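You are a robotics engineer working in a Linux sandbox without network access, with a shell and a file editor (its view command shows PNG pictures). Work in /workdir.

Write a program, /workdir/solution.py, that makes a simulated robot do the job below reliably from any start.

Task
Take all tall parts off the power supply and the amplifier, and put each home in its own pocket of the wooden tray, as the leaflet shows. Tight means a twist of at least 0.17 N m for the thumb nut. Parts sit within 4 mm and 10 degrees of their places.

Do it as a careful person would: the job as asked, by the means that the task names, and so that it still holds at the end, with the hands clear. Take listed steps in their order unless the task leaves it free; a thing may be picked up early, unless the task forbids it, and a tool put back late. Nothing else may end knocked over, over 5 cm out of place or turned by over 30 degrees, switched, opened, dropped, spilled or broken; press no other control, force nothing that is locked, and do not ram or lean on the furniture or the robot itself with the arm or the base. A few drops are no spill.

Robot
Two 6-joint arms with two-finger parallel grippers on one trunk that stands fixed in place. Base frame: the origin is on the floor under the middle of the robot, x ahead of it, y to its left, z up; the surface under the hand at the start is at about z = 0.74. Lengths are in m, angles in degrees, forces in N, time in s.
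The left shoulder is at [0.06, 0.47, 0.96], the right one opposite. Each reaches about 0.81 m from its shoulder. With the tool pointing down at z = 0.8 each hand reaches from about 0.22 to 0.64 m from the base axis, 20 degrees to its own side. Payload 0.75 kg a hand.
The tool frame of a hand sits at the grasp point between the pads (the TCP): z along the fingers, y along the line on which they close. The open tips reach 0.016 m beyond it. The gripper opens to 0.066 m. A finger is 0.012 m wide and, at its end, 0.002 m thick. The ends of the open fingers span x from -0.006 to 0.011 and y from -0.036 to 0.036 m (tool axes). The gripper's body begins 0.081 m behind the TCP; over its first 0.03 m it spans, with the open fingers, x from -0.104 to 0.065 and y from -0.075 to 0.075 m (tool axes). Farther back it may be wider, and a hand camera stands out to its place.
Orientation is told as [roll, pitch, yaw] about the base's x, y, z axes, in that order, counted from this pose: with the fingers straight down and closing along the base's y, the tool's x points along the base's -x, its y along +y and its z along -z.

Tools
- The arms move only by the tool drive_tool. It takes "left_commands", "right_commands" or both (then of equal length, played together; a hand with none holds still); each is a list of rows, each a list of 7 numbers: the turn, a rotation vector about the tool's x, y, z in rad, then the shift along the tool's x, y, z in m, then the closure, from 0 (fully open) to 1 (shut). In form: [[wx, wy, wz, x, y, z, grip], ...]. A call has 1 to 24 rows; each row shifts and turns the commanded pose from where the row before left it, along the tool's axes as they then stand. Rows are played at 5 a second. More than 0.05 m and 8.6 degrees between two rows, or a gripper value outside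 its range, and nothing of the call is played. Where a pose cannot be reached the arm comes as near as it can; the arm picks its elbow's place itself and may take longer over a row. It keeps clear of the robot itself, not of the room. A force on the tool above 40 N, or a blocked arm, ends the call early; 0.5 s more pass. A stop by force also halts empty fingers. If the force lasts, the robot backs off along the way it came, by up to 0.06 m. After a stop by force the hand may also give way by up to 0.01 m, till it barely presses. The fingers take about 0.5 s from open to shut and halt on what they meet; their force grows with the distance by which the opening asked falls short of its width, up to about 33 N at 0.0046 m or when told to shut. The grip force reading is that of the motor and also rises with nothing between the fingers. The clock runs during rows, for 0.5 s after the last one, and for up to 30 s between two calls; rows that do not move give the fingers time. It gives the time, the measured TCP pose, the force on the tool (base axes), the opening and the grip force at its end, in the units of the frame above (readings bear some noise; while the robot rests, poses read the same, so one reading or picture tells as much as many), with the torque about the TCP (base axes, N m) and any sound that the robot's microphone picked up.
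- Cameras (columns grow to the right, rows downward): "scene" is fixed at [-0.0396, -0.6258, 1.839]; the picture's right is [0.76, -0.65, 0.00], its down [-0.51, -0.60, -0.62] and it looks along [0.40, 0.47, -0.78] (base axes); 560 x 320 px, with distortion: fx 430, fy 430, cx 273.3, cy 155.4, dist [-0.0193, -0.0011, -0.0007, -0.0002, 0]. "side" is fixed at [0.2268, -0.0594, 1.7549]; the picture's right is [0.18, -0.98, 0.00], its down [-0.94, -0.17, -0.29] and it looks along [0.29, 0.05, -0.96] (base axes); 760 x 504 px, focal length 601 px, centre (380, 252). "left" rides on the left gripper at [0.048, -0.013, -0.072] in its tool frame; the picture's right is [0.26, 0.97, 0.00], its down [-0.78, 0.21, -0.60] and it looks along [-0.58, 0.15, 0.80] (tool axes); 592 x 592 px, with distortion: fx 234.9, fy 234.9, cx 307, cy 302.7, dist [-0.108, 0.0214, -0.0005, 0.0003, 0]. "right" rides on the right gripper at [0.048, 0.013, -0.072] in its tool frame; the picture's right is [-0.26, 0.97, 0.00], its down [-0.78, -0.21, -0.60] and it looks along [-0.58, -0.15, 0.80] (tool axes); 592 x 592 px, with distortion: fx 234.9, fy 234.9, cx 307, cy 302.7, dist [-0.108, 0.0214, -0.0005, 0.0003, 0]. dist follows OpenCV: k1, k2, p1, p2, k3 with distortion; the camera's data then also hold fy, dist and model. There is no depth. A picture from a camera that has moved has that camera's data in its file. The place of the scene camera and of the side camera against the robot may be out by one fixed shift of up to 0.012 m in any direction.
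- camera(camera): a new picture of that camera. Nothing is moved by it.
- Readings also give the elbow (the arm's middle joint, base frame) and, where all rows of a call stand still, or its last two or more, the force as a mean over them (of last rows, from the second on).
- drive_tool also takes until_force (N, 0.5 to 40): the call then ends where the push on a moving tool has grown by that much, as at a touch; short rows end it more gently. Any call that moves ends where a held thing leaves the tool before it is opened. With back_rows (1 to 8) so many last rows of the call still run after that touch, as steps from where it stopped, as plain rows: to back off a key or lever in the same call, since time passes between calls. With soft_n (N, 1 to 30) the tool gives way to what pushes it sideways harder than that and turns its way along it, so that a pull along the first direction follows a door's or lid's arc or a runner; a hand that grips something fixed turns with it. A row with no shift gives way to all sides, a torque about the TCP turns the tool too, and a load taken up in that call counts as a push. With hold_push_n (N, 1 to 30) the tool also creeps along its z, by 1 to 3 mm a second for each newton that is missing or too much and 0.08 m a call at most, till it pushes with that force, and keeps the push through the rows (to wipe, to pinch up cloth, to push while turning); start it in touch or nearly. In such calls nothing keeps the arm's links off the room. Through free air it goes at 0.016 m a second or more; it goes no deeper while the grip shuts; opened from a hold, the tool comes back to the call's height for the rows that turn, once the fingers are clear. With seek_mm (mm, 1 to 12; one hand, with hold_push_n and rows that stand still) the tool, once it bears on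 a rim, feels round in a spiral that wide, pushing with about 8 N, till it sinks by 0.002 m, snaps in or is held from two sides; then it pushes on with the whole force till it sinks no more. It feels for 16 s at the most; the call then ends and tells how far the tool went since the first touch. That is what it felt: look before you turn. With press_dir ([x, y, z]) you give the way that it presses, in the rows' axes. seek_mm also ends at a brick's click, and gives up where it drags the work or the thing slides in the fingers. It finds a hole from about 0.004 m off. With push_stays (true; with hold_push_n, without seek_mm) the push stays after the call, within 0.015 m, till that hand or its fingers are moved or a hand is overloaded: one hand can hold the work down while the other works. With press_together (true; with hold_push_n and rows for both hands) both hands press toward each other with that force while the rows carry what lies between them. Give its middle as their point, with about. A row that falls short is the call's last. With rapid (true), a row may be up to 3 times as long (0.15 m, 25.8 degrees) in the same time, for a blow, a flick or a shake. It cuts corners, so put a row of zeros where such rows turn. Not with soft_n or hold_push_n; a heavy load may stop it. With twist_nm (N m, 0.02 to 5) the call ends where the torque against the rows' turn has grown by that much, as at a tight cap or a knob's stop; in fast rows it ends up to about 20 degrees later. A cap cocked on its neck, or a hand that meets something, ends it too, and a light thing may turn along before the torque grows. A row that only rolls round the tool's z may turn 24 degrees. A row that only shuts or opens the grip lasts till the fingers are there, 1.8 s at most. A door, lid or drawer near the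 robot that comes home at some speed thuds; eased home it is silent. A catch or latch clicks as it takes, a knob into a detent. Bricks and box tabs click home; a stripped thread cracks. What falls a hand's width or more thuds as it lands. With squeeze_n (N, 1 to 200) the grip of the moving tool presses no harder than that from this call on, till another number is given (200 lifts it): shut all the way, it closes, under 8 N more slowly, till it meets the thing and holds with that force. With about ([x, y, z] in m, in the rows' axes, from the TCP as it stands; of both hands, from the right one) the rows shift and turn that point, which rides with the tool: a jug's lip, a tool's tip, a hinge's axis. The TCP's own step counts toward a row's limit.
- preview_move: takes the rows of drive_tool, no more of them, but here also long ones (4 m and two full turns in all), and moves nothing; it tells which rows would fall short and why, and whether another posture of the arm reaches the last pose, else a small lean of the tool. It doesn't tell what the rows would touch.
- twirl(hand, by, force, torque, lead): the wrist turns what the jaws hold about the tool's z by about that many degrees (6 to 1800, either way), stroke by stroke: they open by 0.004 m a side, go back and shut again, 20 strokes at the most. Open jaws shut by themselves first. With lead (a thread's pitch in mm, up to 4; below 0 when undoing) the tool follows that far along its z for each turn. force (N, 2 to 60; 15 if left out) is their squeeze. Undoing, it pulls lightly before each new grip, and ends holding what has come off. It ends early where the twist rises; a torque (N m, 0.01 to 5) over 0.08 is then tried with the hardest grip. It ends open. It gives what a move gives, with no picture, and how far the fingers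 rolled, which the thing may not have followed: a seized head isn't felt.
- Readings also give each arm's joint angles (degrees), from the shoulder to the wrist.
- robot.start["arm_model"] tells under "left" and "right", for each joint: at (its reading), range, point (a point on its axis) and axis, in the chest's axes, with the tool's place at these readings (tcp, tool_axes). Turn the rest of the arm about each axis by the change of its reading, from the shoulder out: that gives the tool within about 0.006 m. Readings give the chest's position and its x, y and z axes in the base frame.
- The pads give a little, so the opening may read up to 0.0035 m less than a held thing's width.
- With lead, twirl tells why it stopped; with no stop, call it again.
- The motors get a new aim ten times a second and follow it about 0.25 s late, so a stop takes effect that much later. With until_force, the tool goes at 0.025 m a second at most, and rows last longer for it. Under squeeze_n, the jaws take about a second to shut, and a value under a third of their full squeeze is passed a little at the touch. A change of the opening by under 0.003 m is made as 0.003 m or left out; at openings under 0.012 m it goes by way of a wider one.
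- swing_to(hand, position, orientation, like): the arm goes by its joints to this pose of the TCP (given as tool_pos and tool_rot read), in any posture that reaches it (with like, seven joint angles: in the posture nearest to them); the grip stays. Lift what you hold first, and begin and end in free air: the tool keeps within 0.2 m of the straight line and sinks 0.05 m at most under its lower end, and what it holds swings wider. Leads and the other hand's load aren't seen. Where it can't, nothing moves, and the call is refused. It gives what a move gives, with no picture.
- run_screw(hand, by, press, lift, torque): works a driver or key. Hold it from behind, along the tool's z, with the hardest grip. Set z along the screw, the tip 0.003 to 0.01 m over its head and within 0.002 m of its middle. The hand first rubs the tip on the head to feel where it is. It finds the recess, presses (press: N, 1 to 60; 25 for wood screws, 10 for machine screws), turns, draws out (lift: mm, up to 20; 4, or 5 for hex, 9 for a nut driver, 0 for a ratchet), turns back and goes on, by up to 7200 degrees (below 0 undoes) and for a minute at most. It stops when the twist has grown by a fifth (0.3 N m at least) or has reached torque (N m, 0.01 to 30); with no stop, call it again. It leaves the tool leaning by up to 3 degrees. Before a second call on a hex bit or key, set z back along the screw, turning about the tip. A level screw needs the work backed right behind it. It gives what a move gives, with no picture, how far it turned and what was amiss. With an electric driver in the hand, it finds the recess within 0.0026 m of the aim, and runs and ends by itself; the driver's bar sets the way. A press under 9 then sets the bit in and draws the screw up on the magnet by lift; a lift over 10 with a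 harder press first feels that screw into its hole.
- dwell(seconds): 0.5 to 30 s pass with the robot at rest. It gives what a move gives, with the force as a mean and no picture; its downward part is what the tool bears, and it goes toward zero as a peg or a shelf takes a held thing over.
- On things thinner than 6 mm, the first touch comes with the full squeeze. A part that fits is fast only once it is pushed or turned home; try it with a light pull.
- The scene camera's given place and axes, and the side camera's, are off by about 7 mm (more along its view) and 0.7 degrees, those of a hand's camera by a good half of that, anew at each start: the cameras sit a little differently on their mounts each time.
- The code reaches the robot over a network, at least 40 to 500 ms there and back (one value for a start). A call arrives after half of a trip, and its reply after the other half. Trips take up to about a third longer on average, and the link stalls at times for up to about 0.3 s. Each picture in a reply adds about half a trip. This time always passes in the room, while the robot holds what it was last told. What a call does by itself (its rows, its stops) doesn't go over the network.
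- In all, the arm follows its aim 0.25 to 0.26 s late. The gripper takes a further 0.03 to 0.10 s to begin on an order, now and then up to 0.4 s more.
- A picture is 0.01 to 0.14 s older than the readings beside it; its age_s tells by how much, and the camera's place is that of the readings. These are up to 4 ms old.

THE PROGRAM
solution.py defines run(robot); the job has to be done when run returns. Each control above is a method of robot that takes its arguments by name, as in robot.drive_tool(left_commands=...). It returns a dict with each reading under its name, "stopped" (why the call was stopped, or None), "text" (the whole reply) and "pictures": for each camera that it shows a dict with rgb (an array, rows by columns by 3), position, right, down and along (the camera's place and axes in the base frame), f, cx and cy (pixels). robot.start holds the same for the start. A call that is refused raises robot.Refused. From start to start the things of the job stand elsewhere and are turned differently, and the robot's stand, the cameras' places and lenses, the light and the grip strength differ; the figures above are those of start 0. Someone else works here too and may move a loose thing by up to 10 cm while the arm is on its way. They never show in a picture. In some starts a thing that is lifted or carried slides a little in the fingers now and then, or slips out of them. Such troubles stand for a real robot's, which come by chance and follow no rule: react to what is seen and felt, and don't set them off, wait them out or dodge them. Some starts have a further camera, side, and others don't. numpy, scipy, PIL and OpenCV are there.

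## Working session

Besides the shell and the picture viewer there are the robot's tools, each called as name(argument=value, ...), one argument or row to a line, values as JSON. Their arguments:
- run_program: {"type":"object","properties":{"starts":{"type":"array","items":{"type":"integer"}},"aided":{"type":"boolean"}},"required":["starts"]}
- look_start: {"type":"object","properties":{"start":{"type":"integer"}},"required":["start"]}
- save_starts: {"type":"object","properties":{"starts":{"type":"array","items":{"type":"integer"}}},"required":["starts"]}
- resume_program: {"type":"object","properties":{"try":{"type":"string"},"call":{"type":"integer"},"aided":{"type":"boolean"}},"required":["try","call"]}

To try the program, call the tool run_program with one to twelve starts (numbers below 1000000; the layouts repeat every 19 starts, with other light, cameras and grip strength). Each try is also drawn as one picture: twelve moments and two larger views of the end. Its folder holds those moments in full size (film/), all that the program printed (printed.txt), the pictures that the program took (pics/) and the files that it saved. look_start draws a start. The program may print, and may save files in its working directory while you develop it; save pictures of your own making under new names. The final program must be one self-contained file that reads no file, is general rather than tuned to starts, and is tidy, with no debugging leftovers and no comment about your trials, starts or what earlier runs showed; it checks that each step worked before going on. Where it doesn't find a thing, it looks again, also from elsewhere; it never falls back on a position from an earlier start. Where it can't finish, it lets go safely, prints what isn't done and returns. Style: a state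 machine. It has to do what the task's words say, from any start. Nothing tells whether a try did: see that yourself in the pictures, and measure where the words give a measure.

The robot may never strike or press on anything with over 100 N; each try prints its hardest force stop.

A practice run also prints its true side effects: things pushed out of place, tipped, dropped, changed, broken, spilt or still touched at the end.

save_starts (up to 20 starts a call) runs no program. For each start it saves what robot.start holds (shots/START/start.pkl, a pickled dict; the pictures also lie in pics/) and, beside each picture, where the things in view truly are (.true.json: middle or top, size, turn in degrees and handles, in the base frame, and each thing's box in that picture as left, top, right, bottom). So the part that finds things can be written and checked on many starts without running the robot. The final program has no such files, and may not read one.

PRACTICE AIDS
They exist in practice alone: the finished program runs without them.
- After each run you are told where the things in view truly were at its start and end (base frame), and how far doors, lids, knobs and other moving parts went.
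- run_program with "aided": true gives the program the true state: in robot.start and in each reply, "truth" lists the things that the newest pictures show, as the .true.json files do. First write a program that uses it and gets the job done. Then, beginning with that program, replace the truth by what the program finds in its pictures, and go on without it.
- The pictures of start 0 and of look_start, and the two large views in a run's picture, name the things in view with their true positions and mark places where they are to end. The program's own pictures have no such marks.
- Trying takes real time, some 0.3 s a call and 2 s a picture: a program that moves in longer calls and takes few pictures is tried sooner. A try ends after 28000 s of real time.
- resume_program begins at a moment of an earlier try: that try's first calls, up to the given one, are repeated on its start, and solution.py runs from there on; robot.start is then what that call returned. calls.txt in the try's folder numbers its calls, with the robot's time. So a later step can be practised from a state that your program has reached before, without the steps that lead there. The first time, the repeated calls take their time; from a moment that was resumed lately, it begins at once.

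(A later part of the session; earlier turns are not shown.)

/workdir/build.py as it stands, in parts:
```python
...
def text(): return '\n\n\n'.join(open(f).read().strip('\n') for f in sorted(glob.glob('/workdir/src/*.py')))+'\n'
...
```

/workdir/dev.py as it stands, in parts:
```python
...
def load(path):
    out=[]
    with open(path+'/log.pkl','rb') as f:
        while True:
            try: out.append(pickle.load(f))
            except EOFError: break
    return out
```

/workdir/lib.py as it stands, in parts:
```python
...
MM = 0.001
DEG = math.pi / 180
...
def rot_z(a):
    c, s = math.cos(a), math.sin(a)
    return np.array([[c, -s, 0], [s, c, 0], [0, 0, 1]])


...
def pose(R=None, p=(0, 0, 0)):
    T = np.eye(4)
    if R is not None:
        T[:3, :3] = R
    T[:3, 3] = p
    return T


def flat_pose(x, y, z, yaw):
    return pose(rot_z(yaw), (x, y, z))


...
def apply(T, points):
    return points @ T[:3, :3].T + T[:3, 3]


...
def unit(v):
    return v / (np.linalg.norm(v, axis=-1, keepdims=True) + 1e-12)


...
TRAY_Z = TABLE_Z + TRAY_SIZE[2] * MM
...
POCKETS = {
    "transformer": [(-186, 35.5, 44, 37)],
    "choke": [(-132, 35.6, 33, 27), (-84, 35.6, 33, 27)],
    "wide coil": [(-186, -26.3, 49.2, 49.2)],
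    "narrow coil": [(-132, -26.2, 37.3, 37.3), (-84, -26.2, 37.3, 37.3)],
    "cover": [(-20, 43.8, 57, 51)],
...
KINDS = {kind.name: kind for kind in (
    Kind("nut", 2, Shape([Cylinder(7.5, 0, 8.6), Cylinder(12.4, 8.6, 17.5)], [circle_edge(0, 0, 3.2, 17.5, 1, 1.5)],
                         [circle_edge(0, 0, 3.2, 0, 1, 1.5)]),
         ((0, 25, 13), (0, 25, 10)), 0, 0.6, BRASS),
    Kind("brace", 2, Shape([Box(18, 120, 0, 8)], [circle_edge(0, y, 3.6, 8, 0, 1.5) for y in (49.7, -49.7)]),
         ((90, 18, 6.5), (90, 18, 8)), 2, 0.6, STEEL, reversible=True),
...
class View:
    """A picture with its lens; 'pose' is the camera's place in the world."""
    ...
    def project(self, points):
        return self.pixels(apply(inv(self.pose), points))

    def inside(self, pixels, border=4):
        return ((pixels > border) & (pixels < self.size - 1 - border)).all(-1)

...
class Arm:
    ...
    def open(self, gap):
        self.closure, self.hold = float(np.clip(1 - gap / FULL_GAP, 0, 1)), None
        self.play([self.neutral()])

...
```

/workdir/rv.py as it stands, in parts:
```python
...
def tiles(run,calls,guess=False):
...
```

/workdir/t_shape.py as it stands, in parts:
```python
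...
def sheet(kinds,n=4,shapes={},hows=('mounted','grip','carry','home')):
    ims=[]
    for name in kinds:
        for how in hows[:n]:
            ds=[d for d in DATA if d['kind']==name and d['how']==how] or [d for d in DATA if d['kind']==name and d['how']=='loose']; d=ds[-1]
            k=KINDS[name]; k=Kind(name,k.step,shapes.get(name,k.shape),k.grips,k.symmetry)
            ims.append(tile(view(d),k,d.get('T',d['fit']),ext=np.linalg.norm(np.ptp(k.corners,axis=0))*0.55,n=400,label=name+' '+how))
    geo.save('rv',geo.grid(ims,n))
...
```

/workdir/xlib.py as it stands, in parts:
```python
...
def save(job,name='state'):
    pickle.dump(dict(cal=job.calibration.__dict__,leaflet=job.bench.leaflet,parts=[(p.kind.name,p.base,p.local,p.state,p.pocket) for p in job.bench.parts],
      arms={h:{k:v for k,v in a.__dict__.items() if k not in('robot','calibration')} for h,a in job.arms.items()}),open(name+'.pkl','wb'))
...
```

run_program(
  starts=[200,201,202,203,204,205,206,207,208,209],
)

```text
start 200: the program ran to its end; ended at 2179 s after 1080 calls; force stops 0; side effects: none; picture: runs/023_start200/film.png
truly, at the start (base frame, m): pocket tray middle [0.504, -0.01, 0.746], turned 77.0 degrees; main transformer middle [0.51, 0.383, 0.764], turned -90.0 degrees; little choke middle [0.578, 0.3, 0.76], turned -90.0 degrees; little choke middle [0.442, 0.3, 0.76], turned -90.0 degrees; wide ring coil middle [0.51, 0.3, 0.755], turned -90.0 degrees; narrow ring coil middle [0.442, -0.291, 0.753], turned -90.0 degrees; narrow ring coil middle [0.442, -0.399, 0.753], turned -90.0 degrees; long cooling block middle [0.566, -0.291, 0.764], turned -90.0 degrees; long cooling block middle [0.566, -0.399, 0.764], turned -90.0 degrees; short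 cooling block middle [0.465, -0.345, 0.759], turned -90.0 degrees; fat capacitor middle [0.58, -0.345, 0.765], turned -90.0 degrees; fat capacitor middle [0.526, -0.345, 0.765], turned -90.0 degrees; slim capacitor middle [0.499, -0.291, 0.759], turned -90.0 degrees; slim capacitor middle [0.499, -0.399, 0.759], turned -90.0 degrees; shield cover middle [0.682, 0.242, 0.761], turned 3.0 degrees; steel brace middle [0.51, 0.383, 0.793], turned -90.0 degrees
truly, at the end (base frame, m): pocket tray middle [0.502, -0.013, 0.746], turned 77.0 degrees; main transformer middle [0.423, -0.184, 0.763], turned 76.0 degrees; little choke middle [0.436, -0.132, 0.759], turned 77.0 degrees; little choke middle [0.446, -0.086, 0.759], turned 77.0 degrees; wide ring coil middle [0.485, -0.198, 0.755], turned -113.0 degrees; narrow ring coil middle [0.508, -0.1, 0.753], turned -73.0 degrees; narrow ring coil middle [0.495, -0.147, 0.753], turned -74.0 degrees; long cooling block middle [0.512, 0.068, 0.763], turned 77.0 degrees; long cooling block middle [0.522, 0.104, 0.763], turned 76.0 degrees; short cooling block middle [0.578, 0.132, 0.758], turned 76.0 degrees; fat capacitor middle [0.534, 0.141, 0.764], turned -14.0 degrees; fat capacitor middle [0.496, 0.15, 0.764], turned -16.0 degrees; slim capacitor middle [0.562, 0.174, 0.758], turned -14.0 degrees; slim capacitor middle [0.518, 0.186, 0.758], turned -13.0 degrees; shield cover middle [0.454, -0.022, 0.767], turned -104.0 degrees; steel brace middle [0.505, 0.027, 0.75], turned -103.0 degrees
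carry: stopped in row 9 (right hand): the held thing left the tool; the commanded pose is now the measured one
carry: stopped in row 4 (right hand): the held thing left the tool; the commanded pose is now the measured one
All parts are in their pockets.

start 201: the program ran to its end; ended at 1715 s after 779 calls; force stops 0; side effects: none; picture: runs/023_start201/film.png
truly, at the start (base frame, m): pocket tray middle [0.474, -0.013, 0.746], turned -90.0 degrees; main transformer middle [0.51, 0.383, 0.764], turned -90.0 degrees; little choke middle [0.578, 0.3, 0.76], turned -90.0 degrees; little choke middle [0.442, 0.3, 0.76], turned -90.0 degrees; wide ring coil middle [0.51, 0.3, 0.755], turned -90.0 degrees; narrow ring coil middle [0.442, -0.291, 0.753], turned -90.0 degrees; narrow ring coil middle [0.442, -0.399, 0.753], turned -90.0 degrees; long cooling block middle [0.566, -0.291, 0.764], turned -90.0 degrees; long cooling block middle [0.566, -0.399, 0.764], turned -90.0 degrees; short cooling block middle [0.465, -0.345, 0.759], turned -90.0 degrees; fat capacitor middle [0.58, -0.345, 0.765], turned -90.0 degrees; fat capacitor middle [0.526, -0.345, 0.765], turned -90.0 degrees; slim capacitor middle [0.499, -0.291, 0.759], turned -90.0 degrees; slim capacitor middle [0.499, -0.399, 0.759], turned -90.0 degrees; shield cover middle [0.391, 0.425, 0.766], turned -95.0 degrees; steel brace middle [0.51, 0.383, 0.793], turned -90.0 degrees
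truly, at the end (base frame, m): pocket tray middle [0.474, -0.011, 0.746], turned -90.0 degrees; main transformer middle [0.511, 0.174, 0.763], turned -90.0 degrees; little choke middle [0.508, 0.121, 0.759], turned -90.0 degrees; little choke middle [0.509, 0.074, 0.759], turned -90.0 degrees; wide ring coil middle [0.447, 0.175, 0.755], turned -119.0 degrees; narrow ring coil middle [0.447, 0.074, 0.753], turned 91.0 degrees; narrow ring coil middle [0.447, 0.122, 0.753], turned -17.0 degrees; long cooling block middle [0.481, -0.089, 0.763], turned -90.0 degrees; long cooling block middle [0.48, -0.129, 0.763], turned -90.0 degrees; short cooling block middle [0.435, -0.167, 0.758], turned -90.0 degrees; fat capacitor middle [0.476, -0.168, 0.764], turned -75.0 degrees; fat capacitor middle [0.519, -0.167, 0.764], turned -72.0 degrees; slim capacitor middle [0.461, -0.206, 0.758], turned -75.0 degrees; slim capacitor middle [0.503, -0.207, 0.758], turned -75.0 degrees; shield cover middle [0.517, 0.008, 0.767], turned 90.0 degrees; steel brace middle [0.483, -0.05, 0.75], turned 89.0 degrees
All parts are in their pockets.

start 202: the program ran to its end; ended at 1686 s after 774 calls; force stops 0; side effects: none; picture: runs/023_start202/film.png
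truly, at the start (base frame, m): pocket tray middle [0.511, -0.011, 0.746], turned -82.0 degrees; main transformer middle [0.51, 0.383, 0.764], turned -90.0 degrees; little choke middle [0.578, 0.3, 0.76], turned -90.0 degrees; little choke middle [0.442, 0.3, 0.76], turned -90.0 degrees; wide ring coil middle [0.51, 0.3, 0.755], turned -90.0 degrees; narrow ring coil middle [0.442, -0.291, 0.753], turned -90.0 degrees; narrow ring coil middle [0.442, -0.399, 0.753], turned -90.0 degrees; long cooling block middle [0.566, -0.291, 0.764], turned -90.0 degrees; long cooling block middle [0.566, -0.399, 0.764], turned -90.0 degrees; short cooling block middle [0.465, -0.345, 0.759], turned -90.0 degrees; fat capacitor middle [0.58, -0.345, 0.765], turned -90.0 degrees; fat capacitor middle [0.526, -0.345, 0.765], turned -90.0 degrees; slim capacitor middle [0.499, -0.291, 0.759], turned -90.0 degrees; slim capacitor middle [0.499, -0.399, 0.759], turned -90.0 degrees; shield cover middle [0.636, 0.404, 0.766], turned 168.0 degrees; steel brace middle [0.51, 0.383, 0.793], turned -90.0 degrees
truly, at the end (base frame, m): pocket tray middle [0.514, -0.012, 0.746], turned -82.0 degrees; main transformer middle [0.523, 0.177, 0.763], turned -82.0 degrees; little choke middle [0.532, 0.124, 0.759], turned -82.0 degrees; little choke middle [0.538, 0.075, 0.759], turned -81.0 degrees; wide ring coil middle [0.463, 0.169, 0.755], turned -111.0 degrees; narrow ring coil middle [0.478, 0.068, 0.753], turned 38.0 degrees; narrow ring coil middle [0.47, 0.115, 0.753], turned -69.0 degrees; long cooling block middle [0.534, -0.09, 0.763], turned -82.0 degrees; long cooling block middle [0.538, -0.128, 0.763], turned -82.0 degrees; short cooling block middle [0.496, -0.175, 0.758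], turned -82.0 degrees; fat capacitor middle [0.578, -0.162, 0.764], turned -67.0 degrees; fat capacitor middle [0.539, -0.168, 0.764], turned -67.0 degrees; slim capacitor middle [0.571, -0.201, 0.758], turned -82.0 degrees; slim capacitor middle [0.526, -0.209, 0.758], turned -82.0 degrees; shield cover middle [0.556, 0.014, 0.767], turned 98.0 degrees; steel brace middle [0.527, -0.05, 0.75], turned 98.0 degrees
All parts are in their pockets.

start 203: the program ran to its end; ended at 1587 s after 829 calls; force stops 0; side effects: none; picture: runs/023_start203/film.png
truly, at the start (base frame, m): pocket tray middle [0.516, -0.011, 0.746], turned -92.0 degrees; main transformer middle [0.51, 0.383, 0.764], turned -90.0 degrees; little choke middle [0.578, 0.3, 0.76], turned -90.0 degrees; little choke middle [0.442, 0.3, 0.76], turned -90.0 degrees; wide ring coil middle [0.51, 0.3, 0.755], turned -90.0 degrees; narrow ring coil middle [0.442, -0.291, 0.753], turned -90.0 degrees; narrow ring coil middle [0.442, -0.399, 0.753], turned -90.0 degrees; long cooling block middle [0.566, -0.291, 0.764], turned -90.0 degrees; long cooling block middle [0.566, -0.399, 0.764], turned -90.0 degrees; short cooling block middle [0.465, -0.345, 0.759], turned -90.0 degrees; fat capacitor middle [0.58, -0.345, 0.765], turned -90.0 degrees; fat capacitor middle [0.526, -0.345, 0.765], turned -90.0 degrees; slim capacitor middle [0.499, -0.291, 0.759], turned -90.0 degrees; slim capacitor middle [0.499, -0.399, 0.759], turned -90.0 degrees; shield cover middle [0.38, 0.259, 0.761], turned 178.0 degrees; steel brace middle [0.51, 0.383, 0.793], turned -90.0 degrees
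truly, at the end (base frame, m): pocket tray middle [0.516, -0.011, 0.746], turned -92.0 degrees; main transformer middle [0.557, 0.174, 0.763], turned -92.0 degrees; little choke middle [0.557, 0.119, 0.759], turned -92.0 degrees; little choke middle [0.556, 0.073, 0.759], turned -92.0 degrees; wide ring coil middle [0.497, 0.174, 0.755], turned -107.0 degrees; narrow ring coil middle [0.493, 0.074, 0.753], turned -47.0 degrees; narrow ring coil middle [0.493, 0.123, 0.753], turned -18.0 degrees; long cooling block middle [0.521, -0.09, 0.763], turned -91.0 degrees; long cooling block middle [0.521, -0.128, 0.763], turned -91.0 degrees; short cooling block middle [0.473, -0.166, 0.758], turned -92.0 degrees; fat capacitor middle [0.555, -0.17, 0.764], turned -77.0 degrees; fat capacitor middle [0.514, -0.169, 0.764], turned -76.0 degrees; slim capacitor middle [0.497, -0.207, 0.758], turned -76.0 degrees; slim capacitor middle [0.541, -0.208, 0.758], turned -77.0 degrees; shield cover middle [0.561, 0.007, 0.767], turned 88.0 degrees; steel brace middle [0.524, -0.05, 0.75], turned 88.0 degrees
All parts are in their pockets.

start 204: the program ran to its end; ended at 1975 s after 931 calls; force stops 0; side effects: none; picture: runs/023_start204/film.png
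truly, at the start (base frame, m): pocket tray middle [0.479, -0.053, 0.746], turned -96.0 degrees; main transformer middle [0.46, 0.333, 0.764], turned -90.0 degrees; little choke middle [0.528, 0.25, 0.76], turned -90.0 degrees; little choke middle [0.392, 0.25, 0.76], turned -90.0 degrees; wide ring coil middle [0.46, 0.25, 0.755], turned -90.0 degrees; narrow ring coil middle [0.392, -0.341, 0.753], turned -90.0 degrees; narrow ring coil middle [0.392, -0.449, 0.753], turned -90.0 degrees; long cooling block middle [0.516, -0.341, 0.764], turned -90.0 degrees; long cooling block middle [0.516, -0.449, 0.764], turned -90.0 degrees; short cooling block middle [0.415, -0.395, 0.759], turned -90.0 degrees; fat capacitor middle [0.53, -0.395, 0.765], turned -90.0 degrees; fat capacitor middle [0.476, -0.395, 0.765], turned -90.0 degrees; slim capacitor middle [0.449, -0.341, 0.759], turned -90.0 degrees; slim capacitor middle [0.449, -0.449, 0.759], turned -90.0 degrees; shield cover middle [0.668, 0.174, 0.761], turned -89.0 degrees; steel brace middle [0.46, 0.333, 0.793], turned -90.0 degrees
truly, at the end (base frame, m): pocket tray middle [0.48, -0.056, 0.746], turned -96.0 degrees; main transformer middle [0.536, 0.127, 0.763], turned -96.0 degrees; little choke middle [0.53, 0.071, 0.759], turned -96.0 degrees; little choke middle [0.523, 0.023, 0.759], turned -96.0 degrees; wide ring coil middle [0.476, 0.131, 0.755], turned -100.0 degrees; narrow ring coil middle [0.465, 0.032, 0.753], turned -7.0 degrees; narrow ring coil middle [0.469, 0.079, 0.753], turned 159.0 degrees; long cooling block middle [0.479, -0.136, 0.763], turned -96.0 degrees; long cooling block middle [0.475, -0.174, 0.763], turned -96.0 degrees; short cooling block middle [0.424, -0.209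, 0.758], turned -96.0 degrees; fat capacitor middle [0.468, -0.215, 0.764], turned -66.0 degrees; fat capacitor middle [0.506, -0.217, 0.764], turned -81.0 degrees; slim capacitor middle [0.447, -0.249, 0.758], turned -81.0 degrees; slim capacitor middle [0.489, -0.253, 0.758], turned -66.0 degrees; shield cover middle [0.527, -0.042, 0.767], turned -96.0 degrees; steel brace middle [0.484, -0.095, 0.75], turned -96.0 degrees
carry: stopped in row 8 (left hand): the held thing left the tool; the commanded pose is now the measured one
pull: stopped in row 5 (left hand): the held thing left the tool; the commanded pose is now the measured one
carry: stopped in row 5 (left hand): the held thing left the tool; the commanded pose is now the measured one
All parts are in their pockets.

start 205: the program ran to its end; ended at 1701 s after 880 calls; force stops 0; side effects: none; picture: runs/023_start205/film.png
truly, at the start (base frame, m): pocket tray middle [0.476, -0.069, 0.746], turned 94.0 degrees; main transformer middle [0.51, 0.333, 0.764], turned -90.0 degrees; little choke middle [0.578, 0.25, 0.76], turned -90.0 degrees; little choke middle [0.442, 0.25, 0.76], turned -90.0 degrees; wide ring coil middle [0.51, 0.25, 0.755], turned -90.0 degrees; narrow ring coil middle [0.442, -0.341, 0.753], turned -90.0 degrees; narrow ring coil middle [0.442, -0.449, 0.753], turned -90.0 degrees; long cooling block middle [0.566, -0.341, 0.764], turned -90.0 degrees; long cooling block middle [0.566, -0.449, 0.764], turned -90.0 degrees; short cooling block middle [0.465, -0.395, 0.759], turned -90.0 degrees; fat capacitor middle [0.58, -0.395, 0.765], turned -90.0 degrees; fat capacitor middle [0.526, -0.395, 0.765], turned -90.0 degrees; slim capacitor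 middle [0.499, -0.341, 0.759], turned -90.0 degrees; shield cover middle [0.401, 0.386, 0.767], turned -16.0 degrees; steel brace middle [0.51, 0.333, 0.793], turned -90.0 degrees; thumb nut middle [0.46, 0.333, 0.806], turned -90.0 degrees
truly, at the end (base frame, m): pocket tray middle [0.475, -0.071, 0.746], turned 94.0 degrees; main transformer middle [0.452, -0.259, 0.763], turned 94.0 degrees; little choke middle [0.449, -0.205, 0.759], turned 94.0 degrees; little choke middle [0.445, -0.157, 0.759], turned 94.0 degrees; wide ring coil middle [0.513, -0.255, 0.755], turned -131.0 degrees; narrow ring coil middle [0.511, -0.2, 0.753], turned -73.0 degrees; narrow ring coil middle [0.508, -0.153, 0.753], turned -55.0 degrees; long cooling block middle [0.458, 0.046, 0.763], turned -86.0 degrees; long cooling block middle [0.461, 0.009, 0.763], turned -86.0 degrees; short cooling block middle [0.503, 0.089, 0.758], turned 94.0 degrees; fat capacitor middle [0.418, 0.082, 0.764], turned -40.0 degrees; fat capacitor middle [0.459, 0.085, 0.764], turned 19.0 degrees; slim capacitor middle [0.475, 0.125, 0.758], turned -41.0 degrees; slim capacitor middle [0.43, 0.123, 0.758], turned -26.0 degrees; shield cover middle [0.433, -0.094, 0.767], turned 94.0 degrees; steel brace middle [0.465, -0.034, 0.75], turned 94.0 degrees
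All parts are in their pockets.

start 206: the program ran to its end; ended at 1671 s after 778 calls; force stops 0; side effects: none; picture: runs/023_start206/film.png
truly, at the start (base frame, m): pocket tray middle [0.489, 0.006, 0.746], turned -84.0 degrees; main transformer middle [0.51, 0.383, 0.764], turned -90.0 degrees; little choke middle [0.578, 0.3, 0.76], turned -90.0 degrees; little choke middle [0.442, 0.3, 0.76], turned -90.0 degrees; wide ring coil middle [0.51, 0.3, 0.755], turned -90.0 degrees; narrow ring coil middle [0.442, -0.291, 0.753], turned -90.0 degrees; narrow ring coil middle [0.442, -0.399, 0.753], turned -90.0 degrees; long cooling block middle [0.566, -0.291, 0.764], turned -90.0 degrees; long cooling block middle [0.566, -0.399, 0.764], turned -90.0 degrees; short cooling block middle [0.465, -0.345, 0.759], turned -90.0 degrees; fat capacitor middle [0.58, -0.345, 0.765], turned -90.0 degrees; fat capacitor middle [0.526, -0.345, 0.765], turned -90.0 degrees; slim capacitor middle [0.499, -0.291, 0.759], turned -90.0 degrees; slim capacitor middle [0.499, -0.399, 0.759], turned -90.0 degrees; shield cover middle [0.38, 0.349, 0.766], turned 23.0 degrees; steel brace middle [0.51, 0.383, 0.793], turned -90.0 degrees
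truly, at the end (base frame, m): pocket tray middle [0.487, 0.008, 0.746], turned -84.0 degrees; main transformer middle [0.506, 0.198, 0.763], turned -85.0 degrees; little choke middle [0.509, 0.143, 0.759], turned -84.0 degrees; little choke middle [0.514, 0.095, 0.759], turned -85.0 degrees; wide ring coil middle [0.443, 0.19, 0.755], turned -114.0 degrees; narrow ring coil middle [0.454, 0.091, 0.753], turned 39.0 degrees; narrow ring coil middle [0.447, 0.137, 0.753], turned 72.0 degrees; long cooling block middle [0.501, -0.071, 0.763], turned -84.0 degrees; long cooling block middle [0.506, -0.109, 0.763], turned -84.0 degrees; short cooling block middle [0.463, -0.151, 0.758], turned -84.0 degrees; fat capacitor middle [0.545, -0.146, 0.764], turned -69.0 degrees; fat capacitor middle [0.504, -0.149, 0.764], turned -69.0 degrees; slim capacitor middle [0.537, -0.183, 0.758], turned -67.0 degrees; slim capacitor middle [0.491, -0.189, 0.758], turned -69.0 degrees; shield cover middle [0.529, 0.032, 0.767], turned 96.0 degrees; steel brace middle [0.499, -0.03, 0.75], turned 95.0 degrees
All parts are in their pockets.

start 207: the program ran to its end; ended at 1805 s after 947 calls; force stops 0; side effects: none; picture: runs/023_start207/film.png
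truly, at the start (base frame, m): pocket tray middle [0.52, 0.008, 0.746], turned 90.0 degrees; main transformer middle [0.51, 0.383, 0.764], turned -90.0 degrees; little choke middle [0.578, 0.3, 0.76], turned -90.0 degrees; little choke middle [0.442, 0.3, 0.76], turned -90.0 degrees; wide ring coil middle [0.51, 0.3, 0.755], turned -90.0 degrees; narrow ring coil middle [0.442, -0.291, 0.753], turned -90.0 degrees; narrow ring coil middle [0.442, -0.399, 0.753], turned -90.0 degrees; long cooling block middle [0.566, -0.291, 0.764], turned -90.0 degrees; long cooling block middle [0.566, -0.399, 0.764], turned -90.0 degrees; short cooling block middle [0.465, -0.345, 0.759], turned -90.0 degrees; fat capacitor middle [0.58, -0.345, 0.765], turned -90.0 degrees; fat capacitor middle [0.526, -0.345, 0.765], turned -90.0 degrees; slim capacitor middle [0.499, -0.291, 0.759], turned -90.0 degrees; slim capacitor middle [0.499, -0.399, 0.759], turned -90.0 degrees; shield cover middle [0.476, 0.522, 0.761], turned -64.0 degrees; steel brace middle [0.51, 0.383, 0.793], turned -90.0 degrees
truly, at the end (base frame, m): pocket tray middle [0.521, 0.006, 0.746], turned 90.0 degrees; main transformer middle [0.486, -0.179, 0.763], turned 90.0 degrees; little choke middle [0.486, -0.127, 0.759], turned 90.0 degrees; little choke middle [0.486, -0.077, 0.759], turned 90.0 degrees; wide ring coil middle [0.55, -0.179, 0.755], turned -164.0 degrees; narrow ring coil middle [0.546, -0.124, 0.753], turned -90.0 degrees; narrow ring coil middle [0.549, -0.077, 0.753], turned -15.0 degrees; long cooling block middle [0.512, 0.085, 0.763], turned 90.0 degrees; long cooling block middle [0.511, 0.123, 0.763], turned 90.0 degrees; short cooling block middle [0.561, 0.163, 0.758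], turned 90.0 degrees; fat capacitor middle [0.476, 0.163, 0.764], turned -15.0 degrees; fat capacitor middle [0.516, 0.164, 0.764], turned -15.0 degrees; slim capacitor middle [0.491, 0.201, 0.758], turned -104.0 degrees; slim capacitor middle [0.534, 0.203, 0.758], turned -89.0 degrees; shield cover middle [0.476, -0.014, 0.767], turned 90.0 degrees; steel brace middle [0.512, 0.046, 0.75], turned -89.0 degrees
All parts are in their pockets.

start 208: the program ran to its end; ended at 1738 s after 939 calls; force stops 0; side effects: none; picture: runs/023_start208/film.png
truly, at the start (base frame, m): pocket tray middle [0.441, -0.016, 0.746], turned 88.0 degrees; main transformer middle [0.46, 0.383, 0.764], turned -90.0 degrees; little choke middle [0.528, 0.3, 0.76], turned -90.0 degrees; little choke middle [0.392, 0.3, 0.76], turned -90.0 degrees; wide ring coil middle [0.46, 0.3, 0.755], turned -90.0 degrees; narrow ring coil middle [0.392, -0.291, 0.753], turned -90.0 degrees; narrow ring coil middle [0.392, -0.399, 0.753], turned -90.0 degrees; long cooling block middle [0.516, -0.291, 0.764], turned -90.0 degrees; long cooling block middle [0.516, -0.399, 0.764], turned -90.0 degrees; short cooling block middle [0.415, -0.345, 0.759], turned -90.0 degrees; fat capacitor middle [0.53, -0.345, 0.765], turned -90.0 degrees; fat capacitor middle [0.476, -0.345, 0.765], turned -90.0 degrees; slim capacitor middle [0.449, -0.291, 0.759], turned -90.0 degrees; slim capacitor middle [0.449, -0.399, 0.759], turned -90.0 degrees; shield cover middle [0.672, 0.325, 0.761], turned -140.0 degrees; steel brace middle [0.46, 0.383, 0.793], turned -90.0 degrees
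truly, at the end (base frame, m): pocket tray middle [0.441, -0.016, 0.746], turned 88.0 degrees; main transformer middle [0.397, -0.199, 0.763], turned 87.0 degrees; little choke middle [0.402, -0.098, 0.759], turned 88.0 degrees; little choke middle [0.399, -0.144, 0.759], turned 87.0 degrees; wide ring coil middle [0.458, -0.203, 0.755], turned -123.0 degrees; narrow ring coil middle [0.462, -0.102, 0.753], turned -77.0 degrees; narrow ring coil middle [0.461, -0.149, 0.753], turned -63.0 degrees; long cooling block middle [0.438, 0.065, 0.763], turned -92.0 degrees; long cooling block middle [0.439, 0.101, 0.763], turned 87.0 degrees; short cooling block middle [0.487, 0.141, 0.758], turned 87.0 degrees; fat capacitor middle [0.403, 0.144, 0.764], turned 87.0 degrees; fat capacitor middle [0.444, 0.144, 0.764], turned -125.0 degrees; slim capacitor middle [0.421, 0.182, 0.758], turned -33.0 degrees; slim capacitor middle [0.463, 0.18, 0.758], turned -17.0 degrees; shield cover middle [0.398, -0.035, 0.767], turned -92.0 degrees; steel brace middle [0.436, 0.023, 0.75], turned -93.0 degrees
All parts are in their pockets.

start 209: the program ran to its end; ended at 1701 s after 778 calls; force stops 0; side effects: none; picture: runs/023_start209/film.png
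truly, at the start (base frame, m): pocket tray middle [0.513, -0.007, 0.746], turned -88.0 degrees; main transformer middle [0.51, 0.383, 0.764], turned -90.0 degrees; little choke middle [0.578, 0.3, 0.76], turned -90.0 degrees; little choke middle [0.442, 0.3, 0.76], turned -90.0 degrees; wide ring coil middle [0.51, 0.3, 0.755], turned -90.0 degrees; narrow ring coil middle [0.442, -0.291, 0.753], turned -90.0 degrees; narrow ring coil middle [0.442, -0.399, 0.753], turned -90.0 degrees; long cooling block middle [0.566, -0.291, 0.764], turned -90.0 degrees; long cooling block middle [0.566, -0.399, 0.764], turned -90.0 degrees; short cooling block middle [0.465, -0.345, 0.759], turned -90.0 degrees; fat capacitor middle [0.58, -0.345, 0.765], turned -90.0 degrees; fat capacitor middle [0.526, -0.345, 0.765], turned -90.0 degrees; slim capacitor middle [0.499, -0.291, 0.759], turned -90.0 degrees; slim capacitor middle [0.499, -0.399, 0.759], turned -90.0 degrees; shield cover middle [0.673, 0.28, 0.761], turned 110.0 degrees; steel brace middle [0.51, 0.383, 0.793], turned -90.0 degrees
truly, at the end (base frame, m): pocket tray middle [0.511, -0.009, 0.746], turned -87.0 degrees; main transformer middle [0.538, 0.179, 0.763], turned -87.0 degrees; little choke middle [0.54, 0.123, 0.759], turned -87.0 degrees; little choke middle [0.544, 0.077, 0.759], turned -86.0 degrees; wide ring coil middle [0.475, 0.178, 0.755], turned -116.0 degrees; narrow ring coil middle [0.481, 0.074, 0.753], turned 33.0 degrees; narrow ring coil middle [0.479, 0.123, 0.753], turned -28.0 degrees; long cooling block middle [0.523, -0.088, 0.763], turned -87.0 degrees; long cooling block middle [0.524, -0.127, 0.763], turned -87.0 degrees; short cooling block middle [0.479, -0.169, 0.758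], turned -87.0 degrees; fat capacitor middle [0.565, -0.163, 0.764], turned -69.0 degrees; fat capacitor middle [0.522, -0.166, 0.764], turned -72.0 degrees; slim capacitor middle [0.55, -0.203, 0.758], turned -70.0 degrees; slim capacitor middle [0.506, -0.206, 0.758], turned -72.0 degrees; shield cover middle [0.555, 0.014, 0.767], turned 93.0 degrees; steel brace middle [0.522, -0.046, 0.75], turned 93.0 degrees
All parts are in their pockets.
```

```bash
cd /workdir; ls runs/023_start200 runs/023_start200/film; ls runs/023_start200/pics | wc -l; du -sh runs; df -h . | tail -1; grep -l "pocket tray middle" -r runs/023_start200 2>/dev/null | head
```

```text
runs/023_start200:
calls.txt
film
film.png
pics
printed.txt
solution.py

runs/023_start200/film:
00_0s.png
01_58s.png
02_109s.png
03_215s.png
04_344s.png
05_540s.png
06_742s.png
07_961s.png
08_1187s.png
09_1465s.png
10_1809s.png
11_2179s.png
486
13G	runs
/dev/vda        252G   15G   67G  19% /
```

View /workdir/runs/023_start200/film.png

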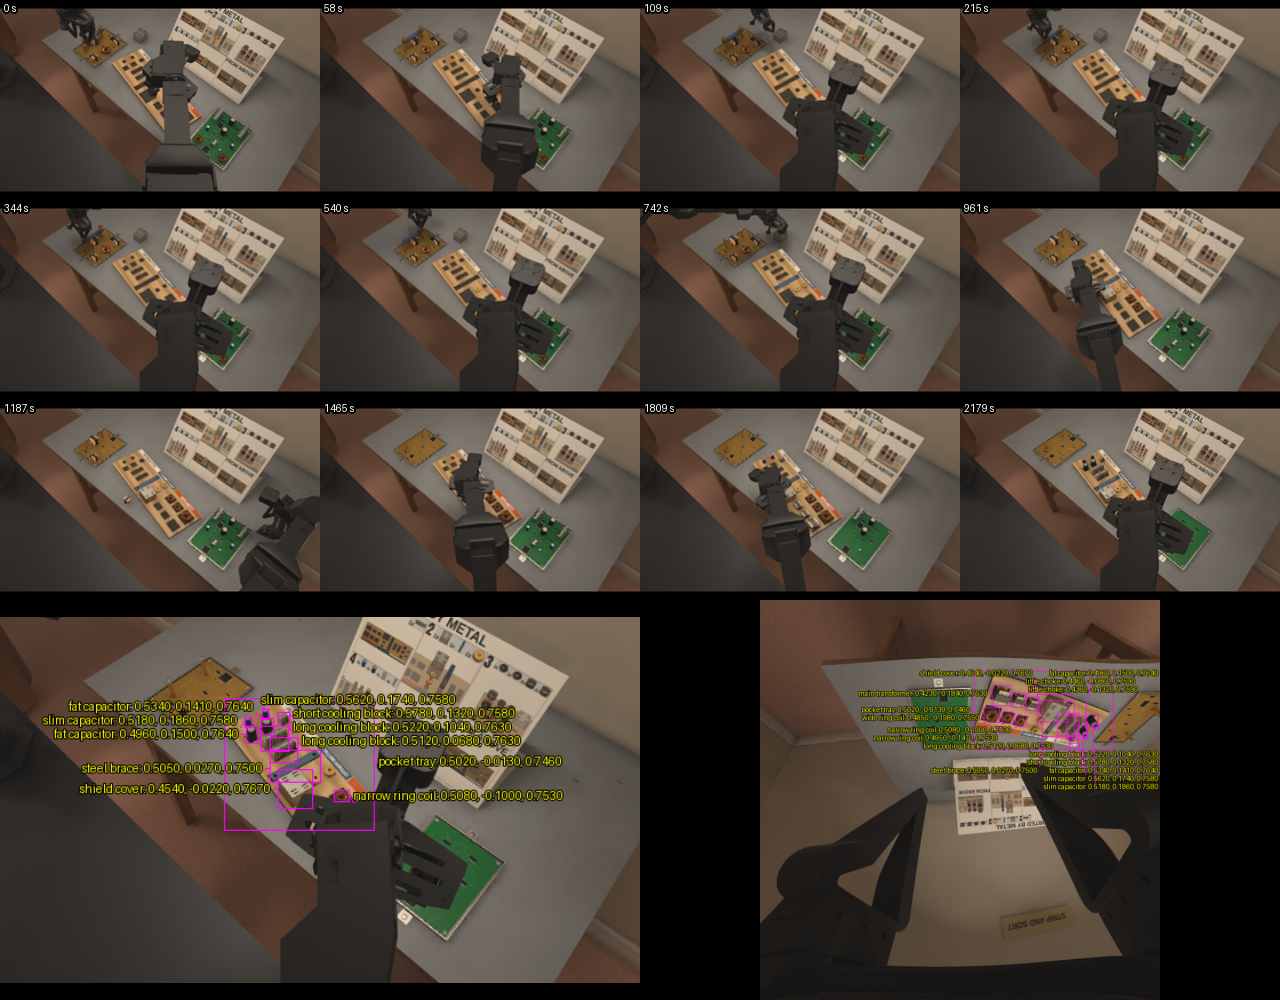

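```bash
cd /workdir; cat > t_end.py <<'EOF'
"""true end poses (mm, degrees) against the pockets: tray; transformer; 2 chokes; wide; 2 narrow; 2 long; short; 2 fat; 2 slim; cover; brace"""
import sys
from lib import *
ORDER=['transformer','choke','choke','wide coil','narrow coil','narrow coil','long block','long block','short block','fat capacitor','fat capacitor','slim capacitor','slim capacitor','cover','brace']
Z=dict(zip(ORDER,[763,759,759,755,753,753,763,763,758,764,764,758,758,767,750]))
for line in open(sys.argv[1]):
    name,rest=line.split(':'); rows=[list(map(float,r.split())) for r in rest.split(';')]
    (tx,ty,tyaw),worst,ang,used,dz=rows[0],(0,''),0,set(),0
    assert len(rows)==16
    for k,(x,y,z,yaw) in zip(ORDER,rows[1:]):
        p=rot_z(-tyaw*DEG)[:2,:2]@(x-tx,y-ty); pk=min(POCKETS[k],key=lambda q:np.hypot(*(p-q[:2]))); used.add(pk)
        worst=max(worst,(round(float(np.hypot(*(p-pk[:2]))),1),k)); s=KINDS[k].symmetry; dz=max(dz,abs(z-Z[k]))
        if s: ang=max(ang,abs((yaw-tyaw+180/s)%(360/s)-180/s))
    print(name,'pockets',len(used),'worst offset',worst,'worst turn',ang,'worst height',dz)
EOF
cat > end023.txt <<'EOF'
200:502 -13 77;423 -184 763 76;436 -132 759 77;446 -86 759 77;485 -198 755 -113;508 -100 753 -73;495 -147 753 -74;512 68 763 77;522 104 763 76;578 132 758 76;534 141 764 -14;496 150 764 -16;562 174 758 -14;518 186 758 -13;454 -22 767 -104;505 27 750 -103
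201:474 -11 -90;511 174 763 -90;508 121 759 -90;509 74 759 -90;447 175 755 -119;447 74 753 91;447 122 753 -17;481 -89 763 -90;480 -129 763 -90;435 -167 758 -90;476 -168 764 -75;519 -167 764 -72;461 -206 758 -75;503 -207 758 -75;517 8 767 90;483 -50 750 89
202:514 -12 -82;523 177 763 -82;532 124 759 -82;538 75 759 -81;463 169 755 -111;478 68 753 38;470 115 753 -69;534 -90 763 -82;538 -128 763 -82;496 -175 758 -82;578 -162 764 -67;539 -168 764 -67;571 -201 758 -82;526 -209 758 -82;556 14 767 98;527 -50 750 98
203:516 -11 -92;557 174 763 -92;557 119 759 -92;556 73 759 -92;497 174 755 -107;493 74 753 -47;493 123 753 -18;521 -90 763 -91;521 -128 763 -91;473 -166 758 -92;555 -170 764 -77;514 -169 764 -76;497 -207 758 -76;541 -208 758 -77;561 7 767 88;524 -50 750 88
204:480 -56 -96;536 127 763 -96;530 71 759 -96;523 23 759 -96;476 131 755 -100;465 32 753 -7;469 79 753 159;479 -136 763 -96;475 -174 763 -96;424 -209 758 -96;468 -215 764 -66;506 -217 764 -81;447 -249 758 -81;489 -253 758 -66;527 -42 767 -96;484 -95 750 -96
205:475 -71 94;452 -259 763 94;449 -205 759 94;445 -157 759 94;513 -255 755 -131;511 -200 753 -73;508 -153 753 -55;458 46 763 -86;461 9 763 -86;503 89 758 94;418 82 764 -40;459 85 764 19;475 125 758 -41;430 123 758 -26;433 -94 767 94;465 -34 750 94
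206:487 8 -84;506 198 763 -85;509 143 759 -84;514 95 759 -85;443 190 755 -114;454 91 753 39;447 137 753 72;501 -71 763 -84;506 -109 763 -84;463 -151 758 -84;545 -146 764 -69;504 -149 764 -69;537 -183 758 -67;491 -189 758 -69;529 32 767 96;499 -30 750 95
207:521 6 90;486 -179 763 90;486 -127 759 90;486 -77 759 90;550 -179 755 -164;546 -124 753 -90;549 -77 753 -15;512 85 763 90;511 123 763 90;561 163 758 90;476 163 764 -15;516 164 764 -15;491 201 758 -104;534 203 758 -89;476 -14 767 90;512 46 750 -89
208:441 -16 88;397 -199 763 87;402 -98 759 88;399 -144 759 87;458 -203 755 -123;462 -102 753 -77;461 -149 753 -63;438 65 763 -92;439 101 763 87;487 141 758 87;403 144 764 87;444 144 764 -125;421 182 758 -33;463 180 758 -17;398 -35 767 -92;436 23 750 -93
209:511 -9 -87;538 179 763 -87;540 123 759 -87;544 77 759 -86;475 178 755 -116;481 74 753 33;479 123 753 -28;523 -88 763 -87;524 -127 763 -87;479 -169 758 -87;565 -163 764 -69;522 -166 764 -72;550 -203 758 -70;506 -206 758 -72;555 14 767 93;522 -46 750 93
EOF
python3 t_end.py end023.txt; ls runs/023_start200/pics | tail -30 | tr '\n' ' '; tail -22 runs/023_start200/calls.txt | tr '\n' ';'
```

```text
200 pockets 15 worst offset (3.4, 'transformer') worst turn 1.0 worst height 0
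201 pockets 15 worst offset (2.2, 'short block') worst turn 1.0 worst height 0
202 pockets 15 worst offset (1.7, 'slim capacitor') worst turn 1.0 worst height 0
203 pockets 15 worst offset (2.9, 'short block') worst turn 1.0 worst height 0
204 pockets 15 worst offset (2.9, 'narrow coil') worst turn 0 worst height 0
205 pockets 15 worst offset (2.6, 'fat capacitor') worst turn 0 worst height 0
206 pockets 15 worst offset (3.4, 'transformer') worst turn 1.0 worst height 0
207 pockets 15 worst offset (2.9, 'wide coil') worst turn 1.0 worst height 0
208 pockets 15 worst offset (3.3, 'slim capacitor') worst turn 1.0 worst height 0
209 pockets 15 worst offset (2.6, 'wide coil') worst turn 1.0 worst height 0
937_right.json 937_right.png 945_right.json 945_right.png 947_left.json 947_left.png 948_right.json 948_right.png 951_left.json 951_left.png 959_left.json 959_left.png 966_left.json 966_left.png 968_left.json 968_left.png 969_right.json 969_right.png 972_right.json 972_right.png 980_right.json 980_right.png 987_right.json 987_right.png 989_left.json 989_left.png 990_right.json 990_right.png 993_left.json 993_left.png 1059 2126.9 s drive_tool;1060 2127.1 s camera;1061 2130.3 s drive_tool;1062 2130.5 s camera;1063 2135.6 s drive_tool;1064 2135.7 s camera;1065 2141.3 s drive_tool;1066 2142.2 s swing_to;1067 2146.5 s drive_tool;1068 2146.7 s camera;1069 2150.3 s drive_tool;1070 2150.5 s camera;1071 2154.5 s drive_tool;1072 2158.4 s drive_tool;1073 2158.6 s camera;1074 2162.9 s drive_tool;1075 2163.1 s camera;1076 2166.9 s drive_tool;1077 2167.1 s camera;1078 2172.8 s drive_tool;1079 2172.9 s camera;1080 2178.8 s drive_tool;
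```

```bash
cd /workdir; cat > t_sheet.py <<'EOF'
"""contact sheet: the tray round the nut pockets in the last pictures of each try"""
import sys,glob,json,os,re
from lib import *
from PIL import Image, ImageDraw
run,ends=sys.argv[1],sys.argv[2]; tiles=[]
for line in open(ends):
    name,rest=line.split(':'); tx,ty,yaw=map(float,rest.split(';')[0].split())
    p=apply(flat_pose(tx*MM,ty*MM,TRAY_Z,yaw*DEG),np.array([-.02,-.02,.005]))
    fs=sorted(glob.glob(f'runs/{run}_start{name}/pics/*.json'),key=lambda f:int(os.path.basename(f).split('_')[0]))[-12:]
    best=None
    for f in fs:
        d=json.load(open(f)); d['rgb']=np.array(Image.open(f[:-4]+'png').convert('RGB'))
        d.setdefault('f',d.get('fx')); v=View(d); px=v.project(p); r=v.pose[:3,3]-p
        score=np.linalg.norm(r)/max(.1,unit(r)[2])**2+(0 if v.inside(px,90) and px[1]<330 else 1)
        if best is None or score<best[0]: best=score,d['rgb'],px
    _,rgb,px=best; x,y=np.clip(px,75,592-75).astype(int)
    im=Image.fromarray(rgb[y-75:y+75,x-75:x+75]).resize((300,300),Image.BICUBIC); ImageDraw.Draw(im).text((4,4),name,fill=(255,255,0)); tiles.append(np.array(im))
while len(tiles)%5: tiles.append(tiles[0]*0)
Image.fromarray(np.vstack([np.hstack(tiles[i:i+5]) for i in range(0,len(tiles),5)])).save('v/sheet.png')
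EOF
python3 t_sheet.py 023 end023.txt
```

```text
(no output)
```

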